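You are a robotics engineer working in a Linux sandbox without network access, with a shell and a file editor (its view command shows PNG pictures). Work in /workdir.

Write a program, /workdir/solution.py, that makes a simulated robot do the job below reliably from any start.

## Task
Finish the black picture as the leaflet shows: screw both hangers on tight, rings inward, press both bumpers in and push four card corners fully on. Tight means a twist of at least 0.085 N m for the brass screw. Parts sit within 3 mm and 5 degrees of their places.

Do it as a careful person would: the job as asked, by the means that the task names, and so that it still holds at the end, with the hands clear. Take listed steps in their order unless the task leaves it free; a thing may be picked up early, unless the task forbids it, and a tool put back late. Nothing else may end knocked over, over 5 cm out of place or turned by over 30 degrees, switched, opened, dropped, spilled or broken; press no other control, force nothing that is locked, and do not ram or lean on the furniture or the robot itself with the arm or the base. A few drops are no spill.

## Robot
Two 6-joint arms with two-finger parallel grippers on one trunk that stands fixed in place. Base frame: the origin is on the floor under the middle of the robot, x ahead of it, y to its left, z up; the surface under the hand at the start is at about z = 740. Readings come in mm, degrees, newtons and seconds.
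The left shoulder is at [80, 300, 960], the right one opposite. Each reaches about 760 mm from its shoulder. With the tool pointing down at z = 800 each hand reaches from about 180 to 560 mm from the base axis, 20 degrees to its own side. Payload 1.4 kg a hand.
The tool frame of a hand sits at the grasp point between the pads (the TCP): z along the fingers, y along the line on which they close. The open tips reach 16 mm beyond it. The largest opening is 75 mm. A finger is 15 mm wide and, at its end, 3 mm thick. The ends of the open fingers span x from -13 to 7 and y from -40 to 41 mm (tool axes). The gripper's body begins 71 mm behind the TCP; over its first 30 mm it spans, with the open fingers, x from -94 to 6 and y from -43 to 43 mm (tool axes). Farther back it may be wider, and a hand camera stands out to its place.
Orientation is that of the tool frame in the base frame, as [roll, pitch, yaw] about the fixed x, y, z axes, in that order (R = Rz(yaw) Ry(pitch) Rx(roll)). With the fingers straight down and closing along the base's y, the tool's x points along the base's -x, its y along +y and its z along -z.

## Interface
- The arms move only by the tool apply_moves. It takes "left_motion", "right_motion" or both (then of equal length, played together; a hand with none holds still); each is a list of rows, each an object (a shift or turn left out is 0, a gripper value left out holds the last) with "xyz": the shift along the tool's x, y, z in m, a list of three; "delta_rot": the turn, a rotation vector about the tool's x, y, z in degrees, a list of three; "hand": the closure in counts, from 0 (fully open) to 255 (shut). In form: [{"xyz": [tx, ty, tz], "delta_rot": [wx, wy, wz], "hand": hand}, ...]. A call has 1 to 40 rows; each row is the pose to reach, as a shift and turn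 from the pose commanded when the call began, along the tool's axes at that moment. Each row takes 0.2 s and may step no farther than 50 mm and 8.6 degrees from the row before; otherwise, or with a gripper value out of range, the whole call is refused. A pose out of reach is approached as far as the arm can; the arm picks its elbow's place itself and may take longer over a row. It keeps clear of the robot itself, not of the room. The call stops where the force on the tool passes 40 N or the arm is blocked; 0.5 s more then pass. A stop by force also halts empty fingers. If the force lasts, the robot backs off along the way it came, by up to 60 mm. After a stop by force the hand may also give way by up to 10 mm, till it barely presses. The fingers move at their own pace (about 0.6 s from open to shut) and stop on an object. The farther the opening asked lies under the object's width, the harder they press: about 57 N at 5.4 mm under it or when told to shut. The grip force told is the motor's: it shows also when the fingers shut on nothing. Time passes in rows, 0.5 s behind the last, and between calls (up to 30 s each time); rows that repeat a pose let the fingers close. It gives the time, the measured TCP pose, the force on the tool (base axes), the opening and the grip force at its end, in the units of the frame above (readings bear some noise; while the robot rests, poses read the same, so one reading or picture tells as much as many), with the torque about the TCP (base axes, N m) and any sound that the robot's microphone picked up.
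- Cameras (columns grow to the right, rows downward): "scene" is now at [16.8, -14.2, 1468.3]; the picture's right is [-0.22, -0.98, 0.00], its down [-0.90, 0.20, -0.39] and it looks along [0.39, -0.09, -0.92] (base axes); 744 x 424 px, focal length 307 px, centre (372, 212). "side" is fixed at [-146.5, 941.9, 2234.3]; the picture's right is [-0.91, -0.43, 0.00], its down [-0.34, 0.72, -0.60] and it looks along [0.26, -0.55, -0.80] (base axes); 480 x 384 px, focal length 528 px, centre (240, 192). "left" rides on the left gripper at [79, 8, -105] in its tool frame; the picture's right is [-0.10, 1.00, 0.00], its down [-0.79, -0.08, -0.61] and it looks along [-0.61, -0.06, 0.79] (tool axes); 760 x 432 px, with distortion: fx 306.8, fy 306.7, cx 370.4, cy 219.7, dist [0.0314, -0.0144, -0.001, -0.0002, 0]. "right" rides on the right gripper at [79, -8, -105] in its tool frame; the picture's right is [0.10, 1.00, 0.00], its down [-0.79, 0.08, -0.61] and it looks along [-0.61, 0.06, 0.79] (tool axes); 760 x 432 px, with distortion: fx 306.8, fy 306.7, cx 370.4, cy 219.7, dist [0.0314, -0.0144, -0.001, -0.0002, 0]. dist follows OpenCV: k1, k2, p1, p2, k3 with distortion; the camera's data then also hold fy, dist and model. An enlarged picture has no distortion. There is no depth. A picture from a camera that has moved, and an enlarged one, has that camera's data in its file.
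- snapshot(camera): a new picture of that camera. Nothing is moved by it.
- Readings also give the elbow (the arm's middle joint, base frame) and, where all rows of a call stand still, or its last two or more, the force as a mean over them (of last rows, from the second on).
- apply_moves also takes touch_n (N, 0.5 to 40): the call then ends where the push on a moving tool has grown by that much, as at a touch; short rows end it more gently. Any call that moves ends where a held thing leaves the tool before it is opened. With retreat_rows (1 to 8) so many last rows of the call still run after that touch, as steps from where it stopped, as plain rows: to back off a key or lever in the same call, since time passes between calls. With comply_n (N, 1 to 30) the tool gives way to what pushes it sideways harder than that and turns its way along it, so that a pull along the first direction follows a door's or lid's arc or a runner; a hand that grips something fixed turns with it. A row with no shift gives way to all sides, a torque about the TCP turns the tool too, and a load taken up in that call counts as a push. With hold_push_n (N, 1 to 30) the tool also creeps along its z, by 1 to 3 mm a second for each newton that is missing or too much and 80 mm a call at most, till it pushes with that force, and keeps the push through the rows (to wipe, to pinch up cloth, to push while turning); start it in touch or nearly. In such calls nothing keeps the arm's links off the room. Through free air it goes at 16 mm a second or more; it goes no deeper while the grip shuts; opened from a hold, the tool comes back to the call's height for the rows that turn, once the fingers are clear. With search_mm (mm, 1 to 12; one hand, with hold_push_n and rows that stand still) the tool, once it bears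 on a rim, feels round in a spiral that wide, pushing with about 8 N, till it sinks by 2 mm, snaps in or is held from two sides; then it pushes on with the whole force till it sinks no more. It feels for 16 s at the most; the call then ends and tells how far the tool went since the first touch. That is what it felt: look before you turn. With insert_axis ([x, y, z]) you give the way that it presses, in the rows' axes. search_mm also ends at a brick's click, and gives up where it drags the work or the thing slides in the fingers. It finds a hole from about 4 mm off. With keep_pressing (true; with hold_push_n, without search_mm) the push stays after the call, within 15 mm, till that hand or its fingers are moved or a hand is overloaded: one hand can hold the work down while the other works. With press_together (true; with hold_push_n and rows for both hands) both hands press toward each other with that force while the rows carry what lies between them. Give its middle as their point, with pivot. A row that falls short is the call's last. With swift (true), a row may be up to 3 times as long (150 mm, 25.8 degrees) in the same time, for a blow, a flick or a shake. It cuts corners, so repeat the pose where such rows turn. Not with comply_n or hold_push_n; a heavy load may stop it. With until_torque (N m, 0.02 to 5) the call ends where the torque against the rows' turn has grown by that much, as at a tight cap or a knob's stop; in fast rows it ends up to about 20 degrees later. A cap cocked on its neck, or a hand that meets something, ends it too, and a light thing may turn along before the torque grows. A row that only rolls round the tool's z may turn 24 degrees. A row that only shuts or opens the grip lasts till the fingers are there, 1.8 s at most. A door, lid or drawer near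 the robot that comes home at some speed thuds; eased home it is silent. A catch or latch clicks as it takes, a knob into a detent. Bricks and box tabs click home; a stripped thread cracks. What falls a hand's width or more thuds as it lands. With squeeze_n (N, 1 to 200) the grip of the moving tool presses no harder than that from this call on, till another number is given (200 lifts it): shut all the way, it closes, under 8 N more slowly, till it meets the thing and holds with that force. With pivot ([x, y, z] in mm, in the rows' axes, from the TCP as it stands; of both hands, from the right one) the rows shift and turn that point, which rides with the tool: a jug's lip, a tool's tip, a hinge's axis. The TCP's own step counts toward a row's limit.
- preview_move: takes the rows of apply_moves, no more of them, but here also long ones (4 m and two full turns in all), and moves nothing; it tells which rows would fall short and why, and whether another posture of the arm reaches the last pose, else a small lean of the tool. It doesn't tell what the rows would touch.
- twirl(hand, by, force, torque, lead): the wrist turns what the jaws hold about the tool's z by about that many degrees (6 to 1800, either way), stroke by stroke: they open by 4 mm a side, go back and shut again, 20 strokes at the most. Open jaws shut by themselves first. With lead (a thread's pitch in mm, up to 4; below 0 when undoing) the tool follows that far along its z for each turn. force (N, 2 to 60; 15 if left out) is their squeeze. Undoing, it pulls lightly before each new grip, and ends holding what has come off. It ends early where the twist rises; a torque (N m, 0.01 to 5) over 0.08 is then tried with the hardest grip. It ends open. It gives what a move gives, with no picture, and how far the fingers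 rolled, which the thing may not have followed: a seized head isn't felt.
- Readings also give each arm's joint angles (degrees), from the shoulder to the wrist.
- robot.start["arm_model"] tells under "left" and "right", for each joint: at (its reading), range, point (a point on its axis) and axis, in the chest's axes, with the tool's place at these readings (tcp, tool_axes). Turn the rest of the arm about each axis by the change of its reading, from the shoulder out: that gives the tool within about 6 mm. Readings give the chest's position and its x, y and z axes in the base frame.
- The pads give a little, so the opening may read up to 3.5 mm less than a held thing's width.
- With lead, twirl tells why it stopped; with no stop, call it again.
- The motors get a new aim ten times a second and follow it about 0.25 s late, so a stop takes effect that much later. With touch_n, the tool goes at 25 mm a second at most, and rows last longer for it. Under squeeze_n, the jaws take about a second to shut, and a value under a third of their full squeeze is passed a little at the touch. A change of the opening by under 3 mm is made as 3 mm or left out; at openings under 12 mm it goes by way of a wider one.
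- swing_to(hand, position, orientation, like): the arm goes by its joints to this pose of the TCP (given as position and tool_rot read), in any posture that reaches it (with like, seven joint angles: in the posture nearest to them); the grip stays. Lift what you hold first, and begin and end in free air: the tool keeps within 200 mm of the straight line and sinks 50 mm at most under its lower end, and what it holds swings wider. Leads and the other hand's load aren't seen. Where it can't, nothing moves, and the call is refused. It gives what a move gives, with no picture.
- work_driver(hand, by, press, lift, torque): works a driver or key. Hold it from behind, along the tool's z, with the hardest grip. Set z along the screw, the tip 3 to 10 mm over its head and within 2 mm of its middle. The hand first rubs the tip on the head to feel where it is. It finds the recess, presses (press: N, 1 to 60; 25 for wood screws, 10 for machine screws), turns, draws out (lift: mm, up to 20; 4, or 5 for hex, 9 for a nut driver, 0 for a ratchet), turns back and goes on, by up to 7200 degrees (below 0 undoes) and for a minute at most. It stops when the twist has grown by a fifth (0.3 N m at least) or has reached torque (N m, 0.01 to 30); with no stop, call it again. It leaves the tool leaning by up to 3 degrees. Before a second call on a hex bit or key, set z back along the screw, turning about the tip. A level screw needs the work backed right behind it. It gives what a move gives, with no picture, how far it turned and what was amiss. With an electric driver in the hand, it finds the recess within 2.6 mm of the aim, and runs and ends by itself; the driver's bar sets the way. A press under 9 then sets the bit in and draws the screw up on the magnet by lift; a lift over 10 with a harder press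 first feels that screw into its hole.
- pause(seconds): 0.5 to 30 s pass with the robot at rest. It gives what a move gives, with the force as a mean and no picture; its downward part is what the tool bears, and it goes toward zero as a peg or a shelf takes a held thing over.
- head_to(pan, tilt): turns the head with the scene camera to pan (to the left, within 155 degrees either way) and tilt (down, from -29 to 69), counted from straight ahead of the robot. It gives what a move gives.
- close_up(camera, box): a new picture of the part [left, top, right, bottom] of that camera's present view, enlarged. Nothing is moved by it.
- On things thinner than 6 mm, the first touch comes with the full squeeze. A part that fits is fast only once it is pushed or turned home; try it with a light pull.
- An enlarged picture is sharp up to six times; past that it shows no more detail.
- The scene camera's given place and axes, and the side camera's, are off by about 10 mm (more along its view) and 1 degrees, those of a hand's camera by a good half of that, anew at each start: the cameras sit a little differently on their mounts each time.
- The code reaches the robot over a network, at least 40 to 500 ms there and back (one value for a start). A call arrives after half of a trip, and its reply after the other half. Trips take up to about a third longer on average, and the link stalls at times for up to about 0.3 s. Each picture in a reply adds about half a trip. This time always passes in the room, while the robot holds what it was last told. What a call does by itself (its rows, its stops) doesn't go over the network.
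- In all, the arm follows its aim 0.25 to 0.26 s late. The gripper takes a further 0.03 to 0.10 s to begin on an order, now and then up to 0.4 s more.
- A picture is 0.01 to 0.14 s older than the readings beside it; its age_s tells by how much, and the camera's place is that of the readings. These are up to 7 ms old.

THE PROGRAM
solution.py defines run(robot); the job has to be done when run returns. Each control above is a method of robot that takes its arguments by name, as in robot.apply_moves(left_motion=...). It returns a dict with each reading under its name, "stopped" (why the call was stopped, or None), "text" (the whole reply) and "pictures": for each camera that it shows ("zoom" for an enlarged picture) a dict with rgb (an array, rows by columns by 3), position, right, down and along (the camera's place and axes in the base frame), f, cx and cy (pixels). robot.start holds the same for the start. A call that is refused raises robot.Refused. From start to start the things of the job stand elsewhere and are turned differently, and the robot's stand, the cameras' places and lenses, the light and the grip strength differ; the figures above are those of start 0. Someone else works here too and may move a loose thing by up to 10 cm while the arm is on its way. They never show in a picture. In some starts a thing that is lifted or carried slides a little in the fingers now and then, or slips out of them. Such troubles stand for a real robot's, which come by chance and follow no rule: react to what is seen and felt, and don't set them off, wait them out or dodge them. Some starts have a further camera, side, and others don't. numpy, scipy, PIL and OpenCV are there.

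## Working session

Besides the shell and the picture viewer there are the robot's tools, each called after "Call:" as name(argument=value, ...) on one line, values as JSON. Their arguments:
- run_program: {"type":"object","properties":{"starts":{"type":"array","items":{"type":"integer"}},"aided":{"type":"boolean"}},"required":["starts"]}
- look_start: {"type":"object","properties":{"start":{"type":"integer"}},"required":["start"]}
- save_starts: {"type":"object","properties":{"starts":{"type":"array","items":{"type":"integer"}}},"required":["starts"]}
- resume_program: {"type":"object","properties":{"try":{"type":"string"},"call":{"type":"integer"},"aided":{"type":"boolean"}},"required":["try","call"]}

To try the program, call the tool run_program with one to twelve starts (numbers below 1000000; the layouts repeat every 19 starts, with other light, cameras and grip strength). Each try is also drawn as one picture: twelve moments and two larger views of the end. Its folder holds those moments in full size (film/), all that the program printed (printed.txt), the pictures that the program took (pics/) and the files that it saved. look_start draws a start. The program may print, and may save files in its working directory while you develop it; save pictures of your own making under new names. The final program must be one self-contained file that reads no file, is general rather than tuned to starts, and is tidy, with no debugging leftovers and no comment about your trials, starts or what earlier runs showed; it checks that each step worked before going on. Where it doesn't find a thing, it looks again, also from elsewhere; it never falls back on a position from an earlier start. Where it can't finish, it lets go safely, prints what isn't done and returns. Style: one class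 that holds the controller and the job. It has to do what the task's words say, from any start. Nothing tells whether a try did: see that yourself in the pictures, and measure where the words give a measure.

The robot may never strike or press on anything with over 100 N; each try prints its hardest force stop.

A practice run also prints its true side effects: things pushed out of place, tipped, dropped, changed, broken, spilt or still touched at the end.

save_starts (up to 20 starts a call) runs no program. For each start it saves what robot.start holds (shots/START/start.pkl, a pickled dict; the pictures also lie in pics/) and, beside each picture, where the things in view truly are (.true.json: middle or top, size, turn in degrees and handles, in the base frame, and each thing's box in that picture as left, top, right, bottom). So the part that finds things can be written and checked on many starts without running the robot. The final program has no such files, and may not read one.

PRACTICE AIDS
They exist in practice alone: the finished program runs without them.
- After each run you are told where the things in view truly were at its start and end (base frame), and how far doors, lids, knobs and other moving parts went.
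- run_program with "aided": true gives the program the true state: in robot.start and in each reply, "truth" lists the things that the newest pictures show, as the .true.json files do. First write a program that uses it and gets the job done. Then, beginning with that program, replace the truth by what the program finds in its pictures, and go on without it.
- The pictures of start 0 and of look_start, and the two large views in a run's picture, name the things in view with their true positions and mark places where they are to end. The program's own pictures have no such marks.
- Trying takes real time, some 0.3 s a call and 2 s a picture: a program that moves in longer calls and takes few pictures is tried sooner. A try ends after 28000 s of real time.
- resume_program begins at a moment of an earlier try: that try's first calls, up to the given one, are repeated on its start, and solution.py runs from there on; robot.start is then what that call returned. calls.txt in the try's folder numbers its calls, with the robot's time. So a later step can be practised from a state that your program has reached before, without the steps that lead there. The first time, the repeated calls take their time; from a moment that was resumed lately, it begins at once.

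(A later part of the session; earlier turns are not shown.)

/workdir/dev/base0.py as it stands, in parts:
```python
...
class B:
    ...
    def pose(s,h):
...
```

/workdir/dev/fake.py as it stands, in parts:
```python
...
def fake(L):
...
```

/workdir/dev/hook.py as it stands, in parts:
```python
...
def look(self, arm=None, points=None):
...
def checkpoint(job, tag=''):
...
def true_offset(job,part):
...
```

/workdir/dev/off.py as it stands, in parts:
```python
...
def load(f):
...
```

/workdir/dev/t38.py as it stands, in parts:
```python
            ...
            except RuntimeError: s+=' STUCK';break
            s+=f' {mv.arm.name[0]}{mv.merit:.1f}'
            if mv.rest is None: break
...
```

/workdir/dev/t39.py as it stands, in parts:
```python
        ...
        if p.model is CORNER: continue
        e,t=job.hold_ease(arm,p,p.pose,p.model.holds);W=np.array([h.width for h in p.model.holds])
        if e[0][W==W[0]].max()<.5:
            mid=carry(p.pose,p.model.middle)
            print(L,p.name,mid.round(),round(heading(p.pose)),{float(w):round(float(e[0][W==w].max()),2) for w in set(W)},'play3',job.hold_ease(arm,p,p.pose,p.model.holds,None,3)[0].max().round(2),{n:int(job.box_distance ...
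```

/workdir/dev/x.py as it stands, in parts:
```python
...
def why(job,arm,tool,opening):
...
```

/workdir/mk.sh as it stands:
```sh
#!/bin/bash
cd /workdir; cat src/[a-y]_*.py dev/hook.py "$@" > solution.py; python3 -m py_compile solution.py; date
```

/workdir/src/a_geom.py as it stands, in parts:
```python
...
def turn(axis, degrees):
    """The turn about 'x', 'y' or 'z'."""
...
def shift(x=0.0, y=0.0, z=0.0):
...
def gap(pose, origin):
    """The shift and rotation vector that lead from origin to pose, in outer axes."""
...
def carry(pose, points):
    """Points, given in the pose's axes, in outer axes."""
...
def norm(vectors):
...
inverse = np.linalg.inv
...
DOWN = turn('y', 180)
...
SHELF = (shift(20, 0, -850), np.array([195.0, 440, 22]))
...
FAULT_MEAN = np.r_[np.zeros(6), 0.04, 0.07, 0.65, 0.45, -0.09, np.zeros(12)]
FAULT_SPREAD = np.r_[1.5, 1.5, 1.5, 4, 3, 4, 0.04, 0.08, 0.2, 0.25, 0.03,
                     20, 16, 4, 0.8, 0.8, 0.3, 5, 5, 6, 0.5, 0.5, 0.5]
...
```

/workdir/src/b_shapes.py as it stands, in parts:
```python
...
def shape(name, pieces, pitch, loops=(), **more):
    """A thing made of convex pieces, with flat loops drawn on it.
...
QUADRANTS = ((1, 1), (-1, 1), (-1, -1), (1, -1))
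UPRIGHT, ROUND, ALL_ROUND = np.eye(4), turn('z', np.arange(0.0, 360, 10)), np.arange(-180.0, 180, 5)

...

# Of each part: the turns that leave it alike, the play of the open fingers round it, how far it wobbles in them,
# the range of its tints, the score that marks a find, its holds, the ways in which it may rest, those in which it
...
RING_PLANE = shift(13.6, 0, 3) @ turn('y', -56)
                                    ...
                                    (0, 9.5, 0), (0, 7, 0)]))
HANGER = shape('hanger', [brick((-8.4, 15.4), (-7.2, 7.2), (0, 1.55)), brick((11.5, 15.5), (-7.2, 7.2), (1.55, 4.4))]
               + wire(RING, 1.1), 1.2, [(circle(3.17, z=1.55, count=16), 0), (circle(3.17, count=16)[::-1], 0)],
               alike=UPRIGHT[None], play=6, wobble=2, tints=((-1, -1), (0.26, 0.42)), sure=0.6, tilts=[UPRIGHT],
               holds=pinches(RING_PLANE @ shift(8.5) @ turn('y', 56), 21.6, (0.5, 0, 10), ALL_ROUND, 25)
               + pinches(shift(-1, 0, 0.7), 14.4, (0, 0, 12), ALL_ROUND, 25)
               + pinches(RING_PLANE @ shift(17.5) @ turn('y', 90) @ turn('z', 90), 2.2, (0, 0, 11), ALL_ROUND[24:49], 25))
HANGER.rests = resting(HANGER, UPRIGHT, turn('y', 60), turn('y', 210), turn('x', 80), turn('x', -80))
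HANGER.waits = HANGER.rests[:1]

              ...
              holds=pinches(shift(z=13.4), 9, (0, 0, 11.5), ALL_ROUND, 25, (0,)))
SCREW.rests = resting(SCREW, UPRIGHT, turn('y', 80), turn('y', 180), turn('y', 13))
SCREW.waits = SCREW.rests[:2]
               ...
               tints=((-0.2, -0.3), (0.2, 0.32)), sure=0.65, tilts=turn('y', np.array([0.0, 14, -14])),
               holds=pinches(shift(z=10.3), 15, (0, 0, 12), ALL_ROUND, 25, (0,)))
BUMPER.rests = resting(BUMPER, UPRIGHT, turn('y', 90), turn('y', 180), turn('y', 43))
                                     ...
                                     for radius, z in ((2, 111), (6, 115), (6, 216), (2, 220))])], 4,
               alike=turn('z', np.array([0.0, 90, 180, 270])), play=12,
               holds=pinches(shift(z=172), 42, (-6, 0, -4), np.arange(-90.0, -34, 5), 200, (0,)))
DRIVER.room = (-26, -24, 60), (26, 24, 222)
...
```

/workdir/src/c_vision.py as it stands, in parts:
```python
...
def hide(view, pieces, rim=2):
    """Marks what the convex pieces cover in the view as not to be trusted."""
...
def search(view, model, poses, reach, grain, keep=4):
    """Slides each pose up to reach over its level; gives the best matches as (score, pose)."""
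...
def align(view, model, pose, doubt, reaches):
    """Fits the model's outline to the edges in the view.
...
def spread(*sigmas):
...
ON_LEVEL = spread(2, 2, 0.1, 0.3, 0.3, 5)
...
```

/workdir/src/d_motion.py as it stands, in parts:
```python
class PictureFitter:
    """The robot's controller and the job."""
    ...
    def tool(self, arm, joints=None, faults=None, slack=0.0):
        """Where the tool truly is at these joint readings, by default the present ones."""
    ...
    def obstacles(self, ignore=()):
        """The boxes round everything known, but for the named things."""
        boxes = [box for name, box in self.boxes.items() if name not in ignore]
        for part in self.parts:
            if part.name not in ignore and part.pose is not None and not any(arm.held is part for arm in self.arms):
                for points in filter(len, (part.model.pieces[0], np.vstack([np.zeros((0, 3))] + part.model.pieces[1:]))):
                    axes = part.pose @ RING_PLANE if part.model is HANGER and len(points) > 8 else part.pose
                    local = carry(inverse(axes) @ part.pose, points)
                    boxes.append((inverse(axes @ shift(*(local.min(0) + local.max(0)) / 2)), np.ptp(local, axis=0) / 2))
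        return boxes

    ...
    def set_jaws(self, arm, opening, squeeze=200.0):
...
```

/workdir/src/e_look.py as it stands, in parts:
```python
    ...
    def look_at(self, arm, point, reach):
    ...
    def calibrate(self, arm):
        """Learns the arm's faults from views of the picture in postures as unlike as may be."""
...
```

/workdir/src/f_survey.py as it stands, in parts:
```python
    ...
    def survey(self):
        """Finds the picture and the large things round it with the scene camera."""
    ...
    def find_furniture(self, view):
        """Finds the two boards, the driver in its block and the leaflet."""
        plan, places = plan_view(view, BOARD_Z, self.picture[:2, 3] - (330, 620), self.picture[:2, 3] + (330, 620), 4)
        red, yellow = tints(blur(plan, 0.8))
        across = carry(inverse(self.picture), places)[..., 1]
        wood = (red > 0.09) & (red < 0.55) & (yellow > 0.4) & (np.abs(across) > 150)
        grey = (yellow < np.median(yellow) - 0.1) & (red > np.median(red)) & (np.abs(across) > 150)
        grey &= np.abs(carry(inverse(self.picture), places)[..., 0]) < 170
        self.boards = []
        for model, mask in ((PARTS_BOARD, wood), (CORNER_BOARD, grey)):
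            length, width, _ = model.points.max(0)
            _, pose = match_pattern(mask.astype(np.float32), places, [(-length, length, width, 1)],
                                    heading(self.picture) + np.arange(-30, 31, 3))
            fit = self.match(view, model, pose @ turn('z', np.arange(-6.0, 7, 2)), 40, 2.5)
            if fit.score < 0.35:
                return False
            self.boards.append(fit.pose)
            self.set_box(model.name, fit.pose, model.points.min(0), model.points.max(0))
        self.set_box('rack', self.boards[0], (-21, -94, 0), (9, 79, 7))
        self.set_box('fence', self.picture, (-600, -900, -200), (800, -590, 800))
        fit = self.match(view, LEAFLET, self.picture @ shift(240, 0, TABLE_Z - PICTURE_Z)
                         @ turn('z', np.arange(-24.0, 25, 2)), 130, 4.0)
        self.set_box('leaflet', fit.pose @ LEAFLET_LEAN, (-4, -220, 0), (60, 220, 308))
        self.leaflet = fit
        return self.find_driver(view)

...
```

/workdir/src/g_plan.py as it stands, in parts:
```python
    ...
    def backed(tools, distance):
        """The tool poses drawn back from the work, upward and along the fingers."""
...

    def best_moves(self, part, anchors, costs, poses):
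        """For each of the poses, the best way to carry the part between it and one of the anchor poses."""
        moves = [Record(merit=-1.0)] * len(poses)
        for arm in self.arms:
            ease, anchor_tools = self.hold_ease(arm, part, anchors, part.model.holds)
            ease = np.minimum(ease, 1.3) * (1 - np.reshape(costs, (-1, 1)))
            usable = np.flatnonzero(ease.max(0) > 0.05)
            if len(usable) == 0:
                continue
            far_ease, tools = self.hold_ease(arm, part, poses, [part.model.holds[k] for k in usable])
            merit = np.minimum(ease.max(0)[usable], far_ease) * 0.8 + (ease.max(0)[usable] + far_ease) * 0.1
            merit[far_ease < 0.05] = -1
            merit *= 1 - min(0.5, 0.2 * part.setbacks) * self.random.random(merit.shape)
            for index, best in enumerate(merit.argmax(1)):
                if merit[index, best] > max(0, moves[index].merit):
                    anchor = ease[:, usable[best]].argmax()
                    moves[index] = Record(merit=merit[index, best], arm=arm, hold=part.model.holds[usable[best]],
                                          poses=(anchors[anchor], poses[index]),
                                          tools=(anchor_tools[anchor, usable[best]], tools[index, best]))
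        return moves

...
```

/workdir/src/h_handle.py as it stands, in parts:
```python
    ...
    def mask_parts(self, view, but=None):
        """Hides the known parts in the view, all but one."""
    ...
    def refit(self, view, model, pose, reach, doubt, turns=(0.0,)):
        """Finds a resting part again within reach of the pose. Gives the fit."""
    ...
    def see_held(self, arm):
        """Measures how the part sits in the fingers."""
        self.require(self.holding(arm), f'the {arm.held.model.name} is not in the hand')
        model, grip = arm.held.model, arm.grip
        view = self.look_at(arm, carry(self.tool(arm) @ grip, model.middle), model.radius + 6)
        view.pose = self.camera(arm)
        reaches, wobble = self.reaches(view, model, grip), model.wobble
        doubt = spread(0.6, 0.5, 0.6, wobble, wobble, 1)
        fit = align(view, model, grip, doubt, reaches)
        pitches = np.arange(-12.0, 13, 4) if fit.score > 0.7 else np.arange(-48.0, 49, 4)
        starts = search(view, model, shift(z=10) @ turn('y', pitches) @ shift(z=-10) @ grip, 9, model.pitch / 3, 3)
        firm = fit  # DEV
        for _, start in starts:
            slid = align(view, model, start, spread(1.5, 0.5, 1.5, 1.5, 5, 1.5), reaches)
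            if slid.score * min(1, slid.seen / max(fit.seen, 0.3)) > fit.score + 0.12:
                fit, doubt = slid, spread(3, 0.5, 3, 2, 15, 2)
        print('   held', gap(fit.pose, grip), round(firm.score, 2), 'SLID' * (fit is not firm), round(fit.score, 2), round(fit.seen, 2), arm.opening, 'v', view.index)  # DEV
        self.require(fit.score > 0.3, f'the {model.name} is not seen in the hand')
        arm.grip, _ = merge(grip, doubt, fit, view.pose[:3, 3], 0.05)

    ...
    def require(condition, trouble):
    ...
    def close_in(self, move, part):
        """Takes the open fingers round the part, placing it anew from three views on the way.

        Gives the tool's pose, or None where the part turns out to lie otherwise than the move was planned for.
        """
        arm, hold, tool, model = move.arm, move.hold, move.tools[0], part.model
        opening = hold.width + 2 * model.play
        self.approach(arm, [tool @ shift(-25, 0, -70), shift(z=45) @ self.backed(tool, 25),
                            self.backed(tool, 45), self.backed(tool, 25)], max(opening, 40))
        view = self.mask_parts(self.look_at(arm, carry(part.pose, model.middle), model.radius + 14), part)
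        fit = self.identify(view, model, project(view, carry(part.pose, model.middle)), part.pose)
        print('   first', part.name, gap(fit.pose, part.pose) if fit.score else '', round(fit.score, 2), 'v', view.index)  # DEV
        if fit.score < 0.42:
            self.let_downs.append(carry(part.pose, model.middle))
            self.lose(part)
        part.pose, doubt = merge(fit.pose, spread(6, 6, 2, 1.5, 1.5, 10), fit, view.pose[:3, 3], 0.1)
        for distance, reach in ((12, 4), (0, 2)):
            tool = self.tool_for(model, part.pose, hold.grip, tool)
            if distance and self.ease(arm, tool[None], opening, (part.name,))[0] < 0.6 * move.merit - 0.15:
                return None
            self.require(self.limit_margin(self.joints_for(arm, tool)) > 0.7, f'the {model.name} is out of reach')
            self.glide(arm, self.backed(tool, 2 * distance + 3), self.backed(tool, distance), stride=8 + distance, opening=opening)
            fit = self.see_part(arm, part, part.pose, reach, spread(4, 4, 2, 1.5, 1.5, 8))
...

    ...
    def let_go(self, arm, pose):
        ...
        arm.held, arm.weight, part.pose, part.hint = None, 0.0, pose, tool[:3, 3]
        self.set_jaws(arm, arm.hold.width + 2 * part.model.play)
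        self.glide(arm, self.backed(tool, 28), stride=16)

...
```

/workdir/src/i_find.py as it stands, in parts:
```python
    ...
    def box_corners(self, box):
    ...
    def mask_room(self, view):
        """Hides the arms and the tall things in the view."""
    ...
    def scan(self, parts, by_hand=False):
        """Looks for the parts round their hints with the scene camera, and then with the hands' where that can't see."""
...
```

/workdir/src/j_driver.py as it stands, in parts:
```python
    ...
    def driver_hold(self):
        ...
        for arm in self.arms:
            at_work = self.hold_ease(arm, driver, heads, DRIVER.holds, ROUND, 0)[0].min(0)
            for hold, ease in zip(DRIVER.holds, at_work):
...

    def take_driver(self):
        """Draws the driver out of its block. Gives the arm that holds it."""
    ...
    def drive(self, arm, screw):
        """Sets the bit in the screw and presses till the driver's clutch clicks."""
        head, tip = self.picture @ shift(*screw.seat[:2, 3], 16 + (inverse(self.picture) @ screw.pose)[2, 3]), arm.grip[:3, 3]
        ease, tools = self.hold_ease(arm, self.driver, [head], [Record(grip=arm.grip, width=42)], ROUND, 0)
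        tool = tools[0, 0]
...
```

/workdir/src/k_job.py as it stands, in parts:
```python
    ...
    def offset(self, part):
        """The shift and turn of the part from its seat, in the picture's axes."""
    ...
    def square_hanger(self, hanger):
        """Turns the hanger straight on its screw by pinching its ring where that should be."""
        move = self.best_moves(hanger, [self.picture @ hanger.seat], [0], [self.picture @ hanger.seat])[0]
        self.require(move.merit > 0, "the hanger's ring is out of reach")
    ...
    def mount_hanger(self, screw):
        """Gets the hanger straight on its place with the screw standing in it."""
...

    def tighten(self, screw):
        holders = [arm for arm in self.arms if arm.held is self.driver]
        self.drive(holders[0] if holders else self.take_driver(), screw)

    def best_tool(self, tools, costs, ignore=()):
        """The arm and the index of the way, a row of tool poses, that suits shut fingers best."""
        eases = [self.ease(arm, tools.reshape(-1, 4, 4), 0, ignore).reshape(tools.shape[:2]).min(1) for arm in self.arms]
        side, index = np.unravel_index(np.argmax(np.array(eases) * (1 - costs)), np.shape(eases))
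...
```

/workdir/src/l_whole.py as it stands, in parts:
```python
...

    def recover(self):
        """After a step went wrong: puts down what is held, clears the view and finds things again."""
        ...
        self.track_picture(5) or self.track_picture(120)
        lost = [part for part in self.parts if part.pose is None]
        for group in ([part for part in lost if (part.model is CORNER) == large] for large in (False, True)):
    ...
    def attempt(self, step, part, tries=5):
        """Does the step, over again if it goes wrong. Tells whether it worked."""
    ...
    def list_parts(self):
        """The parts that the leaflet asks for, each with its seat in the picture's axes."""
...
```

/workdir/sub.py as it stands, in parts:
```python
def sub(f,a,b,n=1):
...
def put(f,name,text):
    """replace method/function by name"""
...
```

```bash
cd /workdir && python3 - <<'E'
exec(open('/workdir/sub.py').read())
put('b','pinches','''
def pinches(place, width, pad, pitches, squeeze, flips=(0, 180), play=6, worth=1.0):
    """Ways to pinch a thing across the y axis of a place on it, with the pad's point there.

    The grips are the thing's poses in tool axes. Holds of less worth are for tight spots.
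    """
    return [Record(grip=inverse(place @ DOWN @ turn('y', pitch) @ turn('z', flip) @ shift(*np.negative(pad))),
                   width=width, opening=width + 2 * play, squeeze=squeeze, pitch=pitch, worth=worth)
            for pitch in pitches for flip in flips]
''')
s=open('src/b_shapes.py').read()
a=s.index("               holds=pinches(RING_PLANE @ shift(8.5)");b=s.index("HANGER.rests =")
s=s[:a]+'''               holds=RING_HOLDS + pinches(shift(-1, 0, 0.7), 14.4, (0, 0, 12), ALL_ROUND, 25))
HANGER.holds += pinches(RING_PLANE @ shift(17.5) @ turn('y', 90) @ turn('z', 90), 2.2, (0, 0, 11), SLANTS, 25, worth=0.45)
HANGER.holds += pinches(shift(-4, 0, 0.8) @ turn('y', -90) @ turn('z', 90), 1.6, (0, 0, 11), SLANTS, 25, play=4, worth=0.45)
HANGER.holds += [hold for aside in (-3, 0, 3.5) for hold in pinches(
    RING_PLANE @ shift(9) @ turn('y', 56), 21.6, (aside, 0, 12.5), SLANTS, 25, play=3, worth=0.7)]
'''+s[b:]
s=s.replace("HANGER = shape(","RING_HOLDS = pinches(RING_PLANE @ shift(8.5) @ turn('y', 56), 21.6, (0.5, 0, 10), ALL_ROUND, 25)\nHANGER = shape(")
s=s.replace("play=6, ","").replace(" play=12,","").replace("flips=(0, 180), worth","flips=(0, 180), play=6, worth")
s=s.replace("UPRIGHT, ROUND, ALL_ROUND = np.eye(4), turn('z', np.arange(0.0, 360, 10)), np.arange(-180.0, 180, 5)","UPRIGHT, ROUND = np.eye(4), turn('z', np.arange(0.0, 360, 10))\nALL_ROUND, SLANTS = np.arange(-180.0, 180, 5), np.arange(-50.0, 51, 10)")
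s=s.replace("the turns that leave it alike, the play of the open fingers round it, how far it wobbles in them,","the turns that leave it alike, how far it wobbles in the fingers,")
s=s.replace("HANGER.rests[:1]","HANGER.rests[:2]")
s=s.replace("SCREW.rests = ","SCREW.holds += pinches(shift(z=14.5), 9, (0, 0, 13.3), SLANTS, 25, (0,), 3, 0.6)\nSCREW.rests = ")
s=s.replace("holds=pinches(shift(z=10.3), 15, (0, 0, 12), ALL_ROUND, 25, (0,)))","holds=pinches(shift(z=10), 15, (0, 0, 12), ALL_ROUND, 25, (0,)))\nBUMPER.holds += pinches(shift(z=11.8), 15, (0, 0, 12.5), SLANTS, 25, (0,), 3.5, 0.7)\nBUMPER.holds += pinches(shift(z=8.5), 15, (0, 0, 12), SLANTS + 180, 25, (0,), worth=0.9)")
s=s.replace("200, (0,)))","200, (0,), 0))")
open('src/b_shapes.py','w').write(s)
put('g','hold_ease','''
    def hold_ease(self, arm, part, poses, holds, alike=None):
        """For each pose of the part and each hold, the best ease and its tool pose."""
        grips, openings, worth = (np.array([getattr(hold, key) for hold in holds]) for key in ('grip', 'opening', 'worth'))
        tools = np.reshape(poses, (-1, 1, 1, 4, 4)) @ (part.model.alike if alike is None else alike) @ inverse(grips)[:, None]
        ease = np.full(tools.shape[:3], -1.0)
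        for opening in np.unique(openings):
            some = (openings[:, None] == opening) & (tools[..., 2, 2] < -0.2)
            ease[some] = self.ease(arm, tools[some], opening, (part.name,))
            some &= ease > 0
            ease[some] = np.minimum(ease[some], self.ease(arm, self.backed(tools[some], 25), opening, (part.name,)))
        return ease.max(2) * worth, np.take_along_axis(tools, ease.argmax(2)[..., None, None, None], 2)[:, :, 0]
''')
sub('g',"def best_moves(self, part, anchors, costs, poses):","def best_moves(self, part, anchors, costs, poses, holds=None):")
sub('g',"        moves = [Record(merit=-1.0)] * len(poses)\n","        moves, holds = [Record(merit=-1.0)] * len(poses), holds or part.model.holds\n")
sub('g',"anchors, part.model.holds)","anchors, holds)")
sub('g',"[part.model.holds[k] for k in usable]","[holds[k] for k in usable]")
sub('g',"hold=part.model.holds[usable[best]]","hold=holds[usable[best]]")
sub('h',"""        opening = hold.width + 2 * model.play
""","""        opening, planned = hold.opening, carry(part.pose, model.points)
""")
sub('h',"""            if distance and self.ease(arm, tool[None], opening, (part.name,))[0] < 0.6 * move.merit - 0.15:
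                return None
""","""            change = gap(tool, move.tools[0]) / (5, 5, 5, 10, 10, 10)
            if distance and norm(change) > 1 and self.ease(arm, tool[None], opening, (part.name,))[0] < 0.6 * move.merit:
                return None
""")
sub('h',"opening, planned = hold.opening, carry(part.pose, model.points)","opening = hold.opening")
sub('h',"self.set_jaws(arm, arm.hold.width + 2 * part.model.play)","self.set_jaws(arm, arm.hold.opening)")
sub('j',"DRIVER.holds, ROUND, 0)","DRIVER.holds, ROUND)")
sub('j',"[Record(grip=arm.grip, width=42)], ROUND, 0)","[Record(grip=arm.grip, opening=arm.opening, worth=1)], ROUND)")
sub('k',"[self.picture @ hanger.seat])[0]","[self.picture @ hanger.seat], RING_HOLDS)[0]")
E
sed -i "s/,'play3',job.hold_ease(arm,p,p.pose,p.model.holds,None,3)\[0\].max().round(2)//" dev/t39.py; python3 dev/t39.py; sed -i "s/{mv.arm.name\[0\]}{mv.merit:.1f}/{mv.arm.name[0]}{mv.merit:.1f}w{mv.hold.width:.0f}/" dev/t38.py; (python3 dev/t38.py 1 2 3 6 7  2>&1 | cut -d'|' -f1-7 & python3 dev/t38.py 8 11 13 15 18 0 2>&1 | cut -d'|' -f1-7; wait)
```

```text
1 bumper 0 [ 483. -404.  759.] 84 {15.0: 0.48} {'table': 16, 'parts board': 5} []
6 hanger 0 [ 194. -391.  752.] -180 {1.6: 0.11, 2.2: -0.45, 21.6: -0.15, 14.4: 0.03} {'table': 19, 'parts board': 22} []
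7 hanger 1 [ 518. -379.  761.] -85 {1.6: -0.45, 2.2: 0.5, 21.6: -0.28, 14.4: -0.24} {'table': 15, 'rack': 13, 'block': 27} []
8 hanger 1 [ 407. -505.  761.] -89 {1.6: -0.45, 2.2: 0.53, 21.6: 0.24, 14.4: -0.26} {'table': 15, 'rack': 17} []
11 hanger 0 [ 245. -437.  750.] 1 {1.6: -0.45, 2.2: -0.13, 21.6: -0.12, 14.4: -0.17} {'parts board': 15} []
13 hanger 1 [ 512. -421.  761.] -16 {1.6: -0.45, 2.2: -0.98, 21.6: 0.17, 14.4: -0.51} {'table': 15, 'block': 34} []
15 hanger 0 [ 345. -470.  752.] 161 {1.6: -0.03, 2.2: -0.45, 21.6: -0.14, 14.4: 1.07} {'table': 19, 'parts board': 21} []
18 hanger 0 [ 201. -423.  752.] 135 {1.6: 0.05, 2.2: -0.45, 21.6: -0.15, 14.4: -0.2} {'table': 19, 'parts board': 16} []
1 (500, -66) | h r0.8w22 l1.1w22 | h r1.2w22 r0.6w22 | s r1.1w9 | s r1.2w9 | b r0.5w15 Prigh,135,0 | c l1.1w27 l0.8w52 Pleft,0,15,-45 
2 (550, -66) | h r0.8w22 l1.0w22 | h r1.2w22 r0.5w22 | s r0.7w9 | s r1.2w9 | b r1.1w15 Prigh,135,0 | b r0.8w15 Prigh,120,0 
3 (550, 34) | h r1.2w22 l0.9w22 | h r1.0w22 r1.0w22 | s r0.7w9 l1.2w9 | s r1.2w9 | b r0.8w15 Pleft,240,0 | b r0.9w15 l0.7w15 Pleft,225,0 
6 (350, -116) | h r0.1w2 r1.2w14 l0.6w14 r1.2w22 | h r1.2w22 | s r1.1w9 | s r1.2w9 | b r1.2w15 Prigh,60,0 | c l1.2w27 l1.1w52 Pleft,0,15,-30 
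7 (500, -16) | h r0.9w22 | h r0.5w2 l1.1w22 r1.1w22 | s r1.0w9 | s r1.2w9 | b r1.2w15 Pleft,225,0 | c l1.0w27 l0.8w52 Pleft,0,15,-45 
8 (450, -166) | h r1.2w22 | h r0.3w22 | s r1.1w9 | s r1.2w9 | b r0.8w15 Prigh,45,0 | b r1.1w15 Prigh,30,0 
11 (400, -66) | h r1.2w22 | h STUCK | s r1.2w9 | s r1.1w9 | b r1.2w15 Prigh,90,0 | b r1.2w15 Prigh,45,0 
13 (400, -166) | h r1.1w22 | h r0.2w22 | s r1.2w9 | s r1.1w9 | b r0.7w15 Prigh,45,0 | b r0.6w15 Prigh,30,0 
15 (500, -116) | h r0.6w14 r1.1w22 | h r1.0w22 | s r1.1w9 | s r1.1w9 | b r1.2w15 Prigh,105,0 | b r0.9w15 Prigh,75,0 
18 (350, -66) | h r0.1w2 l0.6w14 r1.2w22 | h r1.1w22 | s r1.1w9 | s r1.2w9 | c l1.1w27 l1.1w52 Pleft,0,15,-30 | c l0.3w27 r1.2w52 Prigh,0,15,-15 
0 (350, -66) | h r0.5w2 | h r0.8w22 | s r1.2w9 | s r1.1w9 | b r0.5w15 l0.5w15 Prigh,60,0 | b r0.8w15 Prigh,45,0 
```

```bash
cd /workdir && python3 - <<'E'
exec(open('/workdir/sub.py').read())
s=open('src/b_shapes.py').read()
a=s.index("HANGER.holds += pinches(RING_PLANE @ shift(17.5)");b=s.index("HANGER.holds += [hold")
s=s[:a]+'''ASKEW = (25, -25, 155, -155)
HANGER.holds += pinches(RING_PLANE @ shift(8) @ turn('y', 56), 21.6, (0, 0, 11), SLANTS, 12, ASKEW, 3.5, 0.3)
HANGER.holds += pinches(shift(-3, 0, 0.7), 14.4, (0, 0, 11), SLANTS - 60, 12, ASKEW, 5, 0.3)
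for place in (RING_PLANE @ shift(17.5) @ turn('y', 90), shift(-4, 0, 0.8) @ turn('y', -90)):
    HANGER.holds += pinches(place @ turn('z', 90), 2, (0, 0, 11), SLANTS, 25, (0, 180) + ASKEW, 7, 0.33)
'''+s[b:]
open('src/b_shapes.py','w').write(s)
sub('g',"ease.max(0) > 0.05","ease.max(0) > 0.01");sub('g',"far_ease < 0.05","far_ease < 0.01")
sub('h',"""        starts = search(view, model, shift(z=10) @ turn('y', pitches) @ shift(z=-10) @ grip, 9, model.pitch / 3, 3)
""","""        skews = np.array([0.0] if fit.score > 0.7 or model is not HANGER else [0.0, 12, -12, 25, -25])
        slips = (shift(z=10) @ turn('z', skews)[:, None] @ turn('y', pitches) @ shift(z=-10)).reshape(-1, 4, 4)
        starts = search(view, model, slips @ grip, 9, model.pitch / 3, 3)
""")
sub('h',"spread(3, 0.5, 3, 2, 15, 2)","spread(3, 3, 3, 10, 15, 10)")
E
cat > dev/t39.py <<'E'
exec(open('/workdir/dev/fake.py').read());exec(open('/workdir/dev/x.py').read())
FA=[a.faults for f in glob.glob('runs/0[0-3]*/state_3[0-9].pkl') for a in pickle.load(open(f,'rb'))['arms'][:1] if len(a.faults)==23];print(len(FA),np.array(FA)[:,[3,11,12]].T)
rng=np.random.default_rng(1);FA=[FAULT_MEAN+FAULT_SPREAD*rng.normal(size=23)*.8 for k in range(6)];print(np.array(FA)[:,[3,11,12]].T)
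for L,n in ((1,'hanger 0'),(1,'bumper 0'),(6,'hanger 0'),(7,'hanger 1'),(11,'hanger 0'),(13,'hanger 1'),(18,'hanger 0'),(0,'hanger 0'),(12,'hanger 0')):
    job=fake(L);arm=job.arms[0];p=[p for p in job.parts if p.name==n][0];s=''
    for f in [FAULT_MEAN]+FA:
        arm.faults=f;e,t=job.hold_ease(arm,p,p.pose,p.model.holds);k=e[0].argmax();h=p.model.holds[k]
        s+=f' {e[0,k]/h.worth:.2f}w{h.width:.0f}'
    print(L,n,s,why(job,arm,t[0,k],h.opening))
E
python3 dev/t39.py
```

```text
6 [[  0.15  -0.4    1.34  -0.84  -1.     2.2 ]
 [ 12.55  12.21  10.74  14.4  -11.24   0.4 ]
 [  2.28  -5.05 -19.32  -0.36  -4.41  -9.71]]
[[ -4.17  -0.56   2.85  -2.59  -7.2   -3.31]
 [  8.75  10.35  -0.32  12.41  10.71 -20.01]
 [ -9.43   8.49 -15.98   2.48  15.6    7.54]]
1 hanger 0  1.13w22 1.13w22 1.12w22 1.13w22 1.13w22 1.13w22 1.13w22 [ -7  29 122  22  -1  -5] parts board:-4#18
1 bumper 0  0.69w15 0.69w15 0.69w15 0.69w15 0.69w15 0.69w15 0.69w15 [ -5  47  90  44 -11 105] rack:1#2 block:5#33 driver:0#54
6 hanger 0  0.03w14 0.10w14 0.01w14 0.17w14 0.50w14 -0.23w14 0.50w14 [-20  34 125  45  -8  14] parts board:0#20 driver:-10#54
7 hanger 1  1.11w2 1.11w2 1.10w2 1.11w2 1.11w2 1.10w2 1.11w2 [-26  51  92  13  43   2] block:-4#11
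11 hanger 0  -0.15w22 -0.31w2 -0.17w22 -0.15w2 -0.16w2 -0.05w22 0.10w22 [-27  34 119  41  -6  22] parts board:-4#20
13 hanger 1  0.25w22 0.25w22 0.25w22 0.25w22 0.25w22 0.25w22 0.25w22 [-15  41 107  -5  -2  -6] block:-4#33
18 hanger 0  -0.23w14 -0.23w14 -0.08w14 -0.14w14 0.21w14 0.16w14 0.23w14 [-38  38 115  51   1  13] shelf:2#51 parts board:-1#20
0 hanger 0  1.15w22 1.13w22 1.13w22 1.16w22 1.13w22 1.12w22 1.20w22 [ -1  28 129  41  -7  19] parts board:4#20
12 hanger 0  1.12w22 0.80w22 1.00w22 1.12w22 0.88w22 0.67w22 1.23w22 [-43  25 136  29   7 -60] table:4#2 parts board:-7#2
```

```bash
cd /workdir && python3 - <<'E'
exec(open('/workdir/sub.py').read())
sub('b',"""    HANGER.holds += pinches(place @ turn('z', 90), 2, (0, 0, 11), SLANTS, 25, (0, 180) + ASKEW, 7, 0.33)
""","""    HANGER.holds += pinches(place @ turn('z', 90), 2, (0, 0, 11), SLANTS, 25, worth=0.33)
    for lean in (0, 20, -20):
        HANGER.holds += pinches(place @ shift(z=1.5) @ turn('y', lean) @ turn('z', 90), 2, (0, 0, 12.5), SLANTS[1::2], 25,
                                (0, 180) + ASKEW, 4.5, 0.25 - abs(lean) / 300)
""")
E
sed -i 's/;print(len(FA).*//; s/;print(np.array(FA).*//; s/for f in \[FAULT_MEAN\]+FA/for f in FA+[FAULT_MEAN]/' dev/t39.py; python3 dev/t39.py
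```

```text
1 hanger 0  1.13w22 1.12w22 1.13w22 1.13w22 1.13w22 1.13w22 1.13w22 [ -6  25 128  16   0  -1] parts board:2#2
1 bumper 0  0.69w15 0.69w15 0.69w15 0.69w15 0.69w15 0.69w15 0.69w15 [-23  52  77  52  10 -73] rack:1#2
6 hanger 0  1.08w2 1.07w2 1.08w2 0.50w14 1.05w2 0.50w14 1.08w2 [-11  28 133  48  -6 100] parts board:2#18
7 hanger 1  1.11w2 1.10w2 1.11w2 1.11w2 1.10w2 1.11w2 1.11w2 [-26  46  99   6  45   7] 
11 hanger 0  1.19w2 1.19w2 1.19w2 1.19w2 1.19w2 1.19w2 1.19w2 [-36  29 122  40  -8 -53] parts board:3#2
13 hanger 1  0.25w22 0.25w22 0.25w22 0.25w22 0.25w22 0.25w22 0.25w22 [-15  37 113 -12  -1  -1] block:2#32
18 hanger 0  1.09w2 1.09w2 1.09w2 1.09w2 1.09w2 1.09w2 1.09w2 [-34  35 119  55   5  80] parts board:2#20
0 hanger 0  1.13w22 1.13w22 1.16w22 1.13w22 1.12w22 1.20w22 1.15w22 [  2  29 130  39  -7  20] parts board:2#20
12 hanger 0  0.80w22 1.00w22 1.12w22 0.88w22 0.67w22 1.23w22 1.12w22 [-11  12 154  14  -5  92] table:4#20 parts board:2#23
```

```bash
cd /workdir && python3 - <<'E'
exec(open('/workdir/sub.py').read())
sub('f',"""            self.boards.append(fit.pose)
""","""            near = self.look(None, carry(fit.pose, model.points))
            hide(near, [self.box_corners(SHELF)])
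            fit = align(near, model, fit.pose, spread(3, 3, 0.5, 0.2, 0.2, 1), (6, 4, 2))
            print('   board', round(fit.score, 2), round(fit.seen, 2), fit.pose[2, 3].round(1))  # DEV
            self.boards.append(fit.pose)
""")
sub('f',"(-21, -94, 0), (9, 79, 7)","(-21, -94, 0), (9, 79, 6)")
put('k','tighten','''
    def tighten(self, screw):
        if not any(arm.held for arm in self.arms):
            self.mount_hanger(screw)
            self.take_driver()
        self.drive(next(arm for arm in self.arms if arm.held), screw)
''')
sub('l',"    def recover(self):",'''    def review(self, part):
        """Checks with the scene camera that the part is where it is taken to be, and places it anew."""
        model, middle = part.model, carry(part.pose, part.model.middle)
        view = self.mask_parts(self.mask_room(self.look_at(None, middle, model.radius + 10)), part)
        fit = self.refit(view, model, part.pose, 0.4 * model.radius, ON_LEVEL, np.arange(-30.0, 31, 6) * (model.alike is not ROUND))
        print('   review', part.name, gap(fit.pose, part.pose), round(fit.score, 2), round(fit.seen, 2), 'v', view.index)  # DEV
        if fit.seen > 0.5:
            part.pose, part.hint = fit.pose if fit.score > 0.5 else None, middle

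    def recover(self):''')
sub('l',"""        lost = [""","""        for part in self.parts:
            if part.pose is not None and not part.tight:
                self.review(part)
        lost = [""")
open('src/l_whole.py','a').write('''
    def work(self):
        self.require(self.survey(), 'the picture, the boards and the driver are not all found')
        hangers, screws, bumpers, corners = self.list_parts()
        self.scan(hangers + screws + bumpers)
        self.scan(corners)
        for arm in self.arms[::-1]:
            self.require(self.calibrate(arm), f"the {arm.name} hand's camera does not find the picture")
        checkpoint(self)  # DEV
        screws, bumpers, corners = stages(self, screws, bumpers, corners)  # DEV
        for step, parts in ((self.mount_hanger, screws), (self.tighten, screws), (self.fit_bumper, bumpers), (self.fit_corner, corners)):
            for part in parts:
                self.attempt(step, part)
            self.upset = self.upset or any(arm.held for arm in self.arms)
        self.recover()
''')
E
cat > dev/full.py <<'E'
def stages(job,s,b,c): return s*('s' in STAGES),b*('b' in STAGES),c*('c' in STAGES)
def experiment(robot):
    job=PictureFitter(robot)
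    try: job.work()
    finally:
        checkpoint(job)
        for p in job.parts: print('FINAL',p.name,None if p.pose is None else job.offset(p),p.setbacks);true_offset(job,p)
E
echo "STAGES='sbc';PictureFitter.attempt.__defaults__=(2,)" > /tmp/st.py; ./mk.sh dev/full.py /tmp/st.py
```

```text
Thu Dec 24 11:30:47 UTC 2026
```

Call:
run_program(starts=[4,17], aided=true)

```text
start 4: the program ran to its end; ended at 109 s after 60 calls; force stops 0; side effects: none; picture: runs/033_start4/film.png
truly, at the start (base frame, mm): corner protector middle [422.0, 248.0, 754.0], turned -179.0 degrees; corner protector middle [423.0, 148.0, 754.0], turned -179.0 degrees; corner protector middle [539.0, 150.0, 754.0], turned -179.0 degrees; corner protector middle [538.0, 250.0, 754.0], turned -179.0 degrees; strap hanger middle [439.0, -393.0, 762.0], turned -105.0 degrees; strap hanger middle [380.0, -404.0, 762.0], turned 88.0 degrees; brass screw middle [550.0, -339.0, 759.0], turned 167.0 degrees; wall bumper middle [355.0, -473.0, 748.0], turned 150.0 degrees; brass screw middle [524.0, -490.0, 759.0], turned 22.0 degrees; wall bumper middle [410.0, -551.0, 748.0], turned 135.0 degrees; black picture frame middle [500.0, -116.0, 813.0], turned -90.0 degrees; picture cradle middle [500.0, -116.0, 777.0], turned -90.0 degrees; corner board middle [480.0, 199.0, 745.0], turned -89.0 degrees; electric cross screwdriver middle [580.0, -460.0, 910.0], turned -90.0 degrees; hanger board middle [495.0, -431.0, 748.0], turned -90.0 degrees; tool block middle [580.0, -461.0, 786.0], turned -90.0 degrees
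truly, at the end (base frame, mm): corner protector middle [422.0, 248.0, 754.0], turned -179.0 degrees; corner protector middle [423.0, 148.0, 754.0], turned -179.0 degrees; corner protector middle [539.0, 150.0, 754.0], turned -179.0 degrees; corner protector middle [538.0, 250.0, 754.0], turned -179.0 degrees; strap hanger middle [439.0, -393.0, 762.0], turned -105.0 degrees; strap hanger middle [380.0, -404.0, 762.0], turned 88.0 degrees; brass screw middle [550.0, -339.0, 759.0], turned 167.0 degrees; wall bumper middle [355.0, -473.0, 748.0], turned 150.0 degrees; brass screw middle [524.0, -490.0, 759.0], turned 22.0 degrees; wall bumper middle [410.0, -551.0, 748.0], turned 135.0 degrees; black picture frame middle [500.0, -116.0, 813.0], turned -90.0 degrees; picture cradle middle [500.0, -116.0, 777.0], turned -90.0 degrees; electric cross screwdriver middle [580.0, -460.0, 910.0], turned -90.0 degrees; way bar (green end pushed in: it drives in; red: o middle [575.0, -460.0, 859.0], slid to 5.0 (shut -5.0, open 5.0); hanger board middle [495.0, -431.0, 748.0], turned -90.0 degrees; electric cross screwdriver shaft middle [580.0, -461.0, 806.0], turned to -0.0 degrees (shut 0.0, open 360.0)
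truly, parts that move: way bar (green end pushed in: it drives in; red: o slides from -5 (shut) to 5 (open) mm: 5 at the start, 5 to 5 on the way, 5 at the end; electric cross screwdriver shaft turns from 0 (shut) to 360 (open) degrees: -0 at the start, -0 to -0 on the way, -0 at the end
EXC

start 17: the program ran to its end; ended at 1418 s after 851 calls; force stops 1, the hardest at 40 N; side effects: none; picture: runs/033_start17/film.png
truly, at the start (base frame, mm): corner protector middle [330.0, 392.0, 754.0], turned -179.0 degrees; corner protector middle [331.0, 292.0, 754.0], turned -179.0 degrees; corner protector middle [447.0, 293.0, 754.0], turned -179.0 degrees; corner protector middle [446.0, 393.0, 754.0], turned -179.0 degrees; strap hanger middle [272.0, -317.0, 762.0], turned 84.0 degrees; strap hanger middle [279.0, -255.0, 762.0], turned 144.0 degrees; brass screw middle [330.0, -361.0, 759.0], turned 78.0 degrees; wall bumper middle [321.0, -328.0, 759.0], turned -51.0 degrees; brass screw middle [331.0, -269.0, 759.0], turned -55.0 degrees; wall bumper middle [516.0, -202.0, 759.0], turned -24.0 degrees; black picture frame middle [400.0, 34.0, 813.0], turned -90.0 degrees; electric cross screwdriver middle [482.0, -311.0, 910.0], turned -90.0 degrees; way bar (green end pushed in: it drives in; red: o middle [477.0, -311.0, 859.0], slid to 5.0 (shut -5.0, open 5.0); picture cradle middle [400.0, 34.0, 777.0], turned -90.0 degrees; hanger board middle [397.0, -282.0, 748.0], turned -90.0 degrees; electric cross screwdriver shaft middle [482.0, -312.0, 806.0], turned to -0.0 degrees (shut 0.0, open 360.0)
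truly, at the end (base frame, mm): corner protector middle [263.0, -74.0, 753.0], turned 112.0 degrees; corner protector middle [324.0, -103.0, 753.0], turned -124.0 degrees; corner protector middle [317.0, 35.0, 840.0], turned 41.0 degrees; corner protector middle [352.0, 93.0, 845.0], turned -138.0 degrees; strap hanger middle [492.0, 91.0, 850.0], turned -111.0 degrees; strap hanger middle [362.0, 33.0, 840.0], turned 143.0 degrees; brass screw middle [351.0, -301.0, 754.0], turned -15.0 degrees; wall bumper middle [516.0, -202.0, 759.0], turned -24.0 degrees; electric cross screwdriver middle [480.0, -309.0, 910.0], turned -90.0 degrees; way bar (green end pushed in: it drives in; red: o middle [476.0, -310.0, 859.0], slid to 5.0 (shut -5.0, open 5.0); corner board middle [389.0, 342.0, 745.0], turned -89.0 degrees; hanger board middle [397.0, -282.0, 748.0], turned -90.0 degrees; electric cross screwdriver shaft middle [482.0, -312.0, 806.0], turned to -2263.1 degrees (shut 0.0, open 360.0); tool block middle [483.0, -312.0, 786.0], turned -90.0 degrees
truly, parts that move: way bar (green end pushed in: it drives in; red: o slides from -5 (shut) to 5 (open) mm: 5 at the start, 5 to 5 on the way, 5 at the end; electric cross screwdriver shaft turns from 0 (shut) to 360 (open) degrees: -0 at the start, -2263.6 to -0 on the way, -2263.1 at the end
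```

```bash
cd /workdir; wc runs/033*/out.txt; cut -c1-150 runs/033_start4/out.txt | tr -s ' ' | head -120
```

```text
  876  9973 52471 runs/033_start17/out.txt
   60   511  3157 runs/033_start4/out.txt
  936 10484 55628 total
 board 0.55 0.94 750.7
 board 0.78 0.94 750.5
 spot screw [ 535.87 -338.41 750.71] 1.0 0.75 v 5
 spot hanger [ 425.88 -381.66 750.71] 1.0 0.75 v 5
 spot screw [ 535.86 -338.41 750.71] 1.0 0.75 v 5
 spot hanger [ 425.88 -381.66 750.71] 1.0 0.75 v 5
 spot bumper [ 338.26 -468.86 740.01] 1.0 0.81 v 5
 spot screw [ 507.13 -488.94 750.71] 1.0 0.56 v 5
 spot hanger [ 425.88 -381.66 750.71] 1.0 0.75 v 5
 spot bumper [ 391.87 -547.9 740.01] 1.0 0.8 v 5
 spot bumper [ 338.26 -468.89 740. ] 1.0 0.81 v 5
 spot hanger [ 364.25 -410.8 750.73] 1.0 0.76 v 5
 spot hanger [ 425.88 -381.66 750.71] 1.0 0.76 v 5
 spot screw [ 507.22 -489.06 750.71] 1.0 0.61 v 6
 spot corner [533.55 251.51 750.53] 1.0 0.8 v 7
 spot corner [417.02 151.79 750.5 ] 1.0 0.78 v 7
 spot corner [532.02 151.27 750.53] 1.0 0.78 v 7
 spot corner [417.46 251.97 750.48] 1.0 0.8 v 7
 spot corner [528.25 151.14 750.51] 1.0 0.64 v 7
 spot corner [413.88 151.76 750.48] 1.0 0.66 v 7
 spot corner [533.58 251.51 750.5 ] 1.0 0.8 v 7
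 spot corner [413.94 252.05 750.49] 1.0 0.64 v 7
 spot corner [412.31 151.66 750.49] 1.0 0.6 v 7
 spot corner [533.57 251.5 750.51] 1.0 0.8 v 7
 spot corner [533.15 151.31 750.5 ] 1.0 0.79 v 7
== checkpoint call 60 t=107.5
FINAL left hanger [-155.31 -383.8 -73.27 -0.89 0.23 178.33] 0
 TRUE [ -96.75 -352.25 -73.3 ] yaw -105.0 tilt 0
FINAL right hanger [ -94.19 -183.12 -73.29 -0.86 0.04 165.5 ] 0
 TRUE [ -96.75 -201.75 -73.3 ] yaw -105.0 tilt 0
FINAL left screw [ 15.06 -308.5 -72.29 -0.17 -0.13 0. ] 0
 TRUE [ 14.25 -308.25 -72. ] yaw 167.0 tilt 0
FINAL right screw [ -11.03 -289.12 -72.29 0.17 -0.69 0. ] 0
 TRUE [ 14.25 -137.75 -72. ] yaw 167.0 tilt 0
FINAL left bumper [ -35.16 -387.15 -77.99 0.37 -0.23 0. ] 0
 TRUE [ -35.6 -387.1 -77.8] yaw 150.0 tilt 0
FINAL right bumper [ 19.79 -405.06 -77.99 0.48 -0.15 0. ] 0
 TRUE [ -35.6 -326.9 -77.8] yaw 150.0 tilt 0
FINAL upper left corner [-59.83 293.27 -62.47 85.72 -34.49 35.84] 0
 TRUE [-61.75 190.25 -59. ] yaw -179.0 tilt 90
FINAL upper right corner [-175.91 438.29 -62.52 -84.42 -35.61 -34.36] 0
 TRUE [-61.75 341.75 -59. ] yaw -179.0 tilt 90
FINAL lower left corner [138.02 193.08 -62.5 84.77 36.08 -34.21] 0
 TRUE [ 23.75 188.25 -59. ] yaw -179.0 tilt 90
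FINAL lower right corner [ 21.9 338.12 -62.5 -85.03 34.57 36.04] 0
 TRUE [ 23.75 339.75 -59. ] yaw -179.0 tilt 90
Traceback (most recent call last):
 File "solution.py", line 2008, in run
 try: experiment(spy)
 ~~~~~~~~~~^^^^^
 File "solution.py", line 2077, in experiment
 try: job.work()
 ~~~~~~~~^^
 File "solution.py", line 1960, in work
 self.require(self.calibrate(arm), f"the {arm.name} hand's camera does not find the picture")
 ~~~~~~~~~~~~^^^^^^^^^^^^^^^^^^^^^^^^^^^^^^^^^^^^^^^^^^^^^^^^^^^^^^^^^^^^^^^^^^^^^^^^^^^^^^^^
 File "solution.py", line 1273, in require
 raise RuntimeError(trouble)
RuntimeError: the right hand's camera does not find the picture
wall 142.4105520248413 cpu 20.343754613 views 38
```

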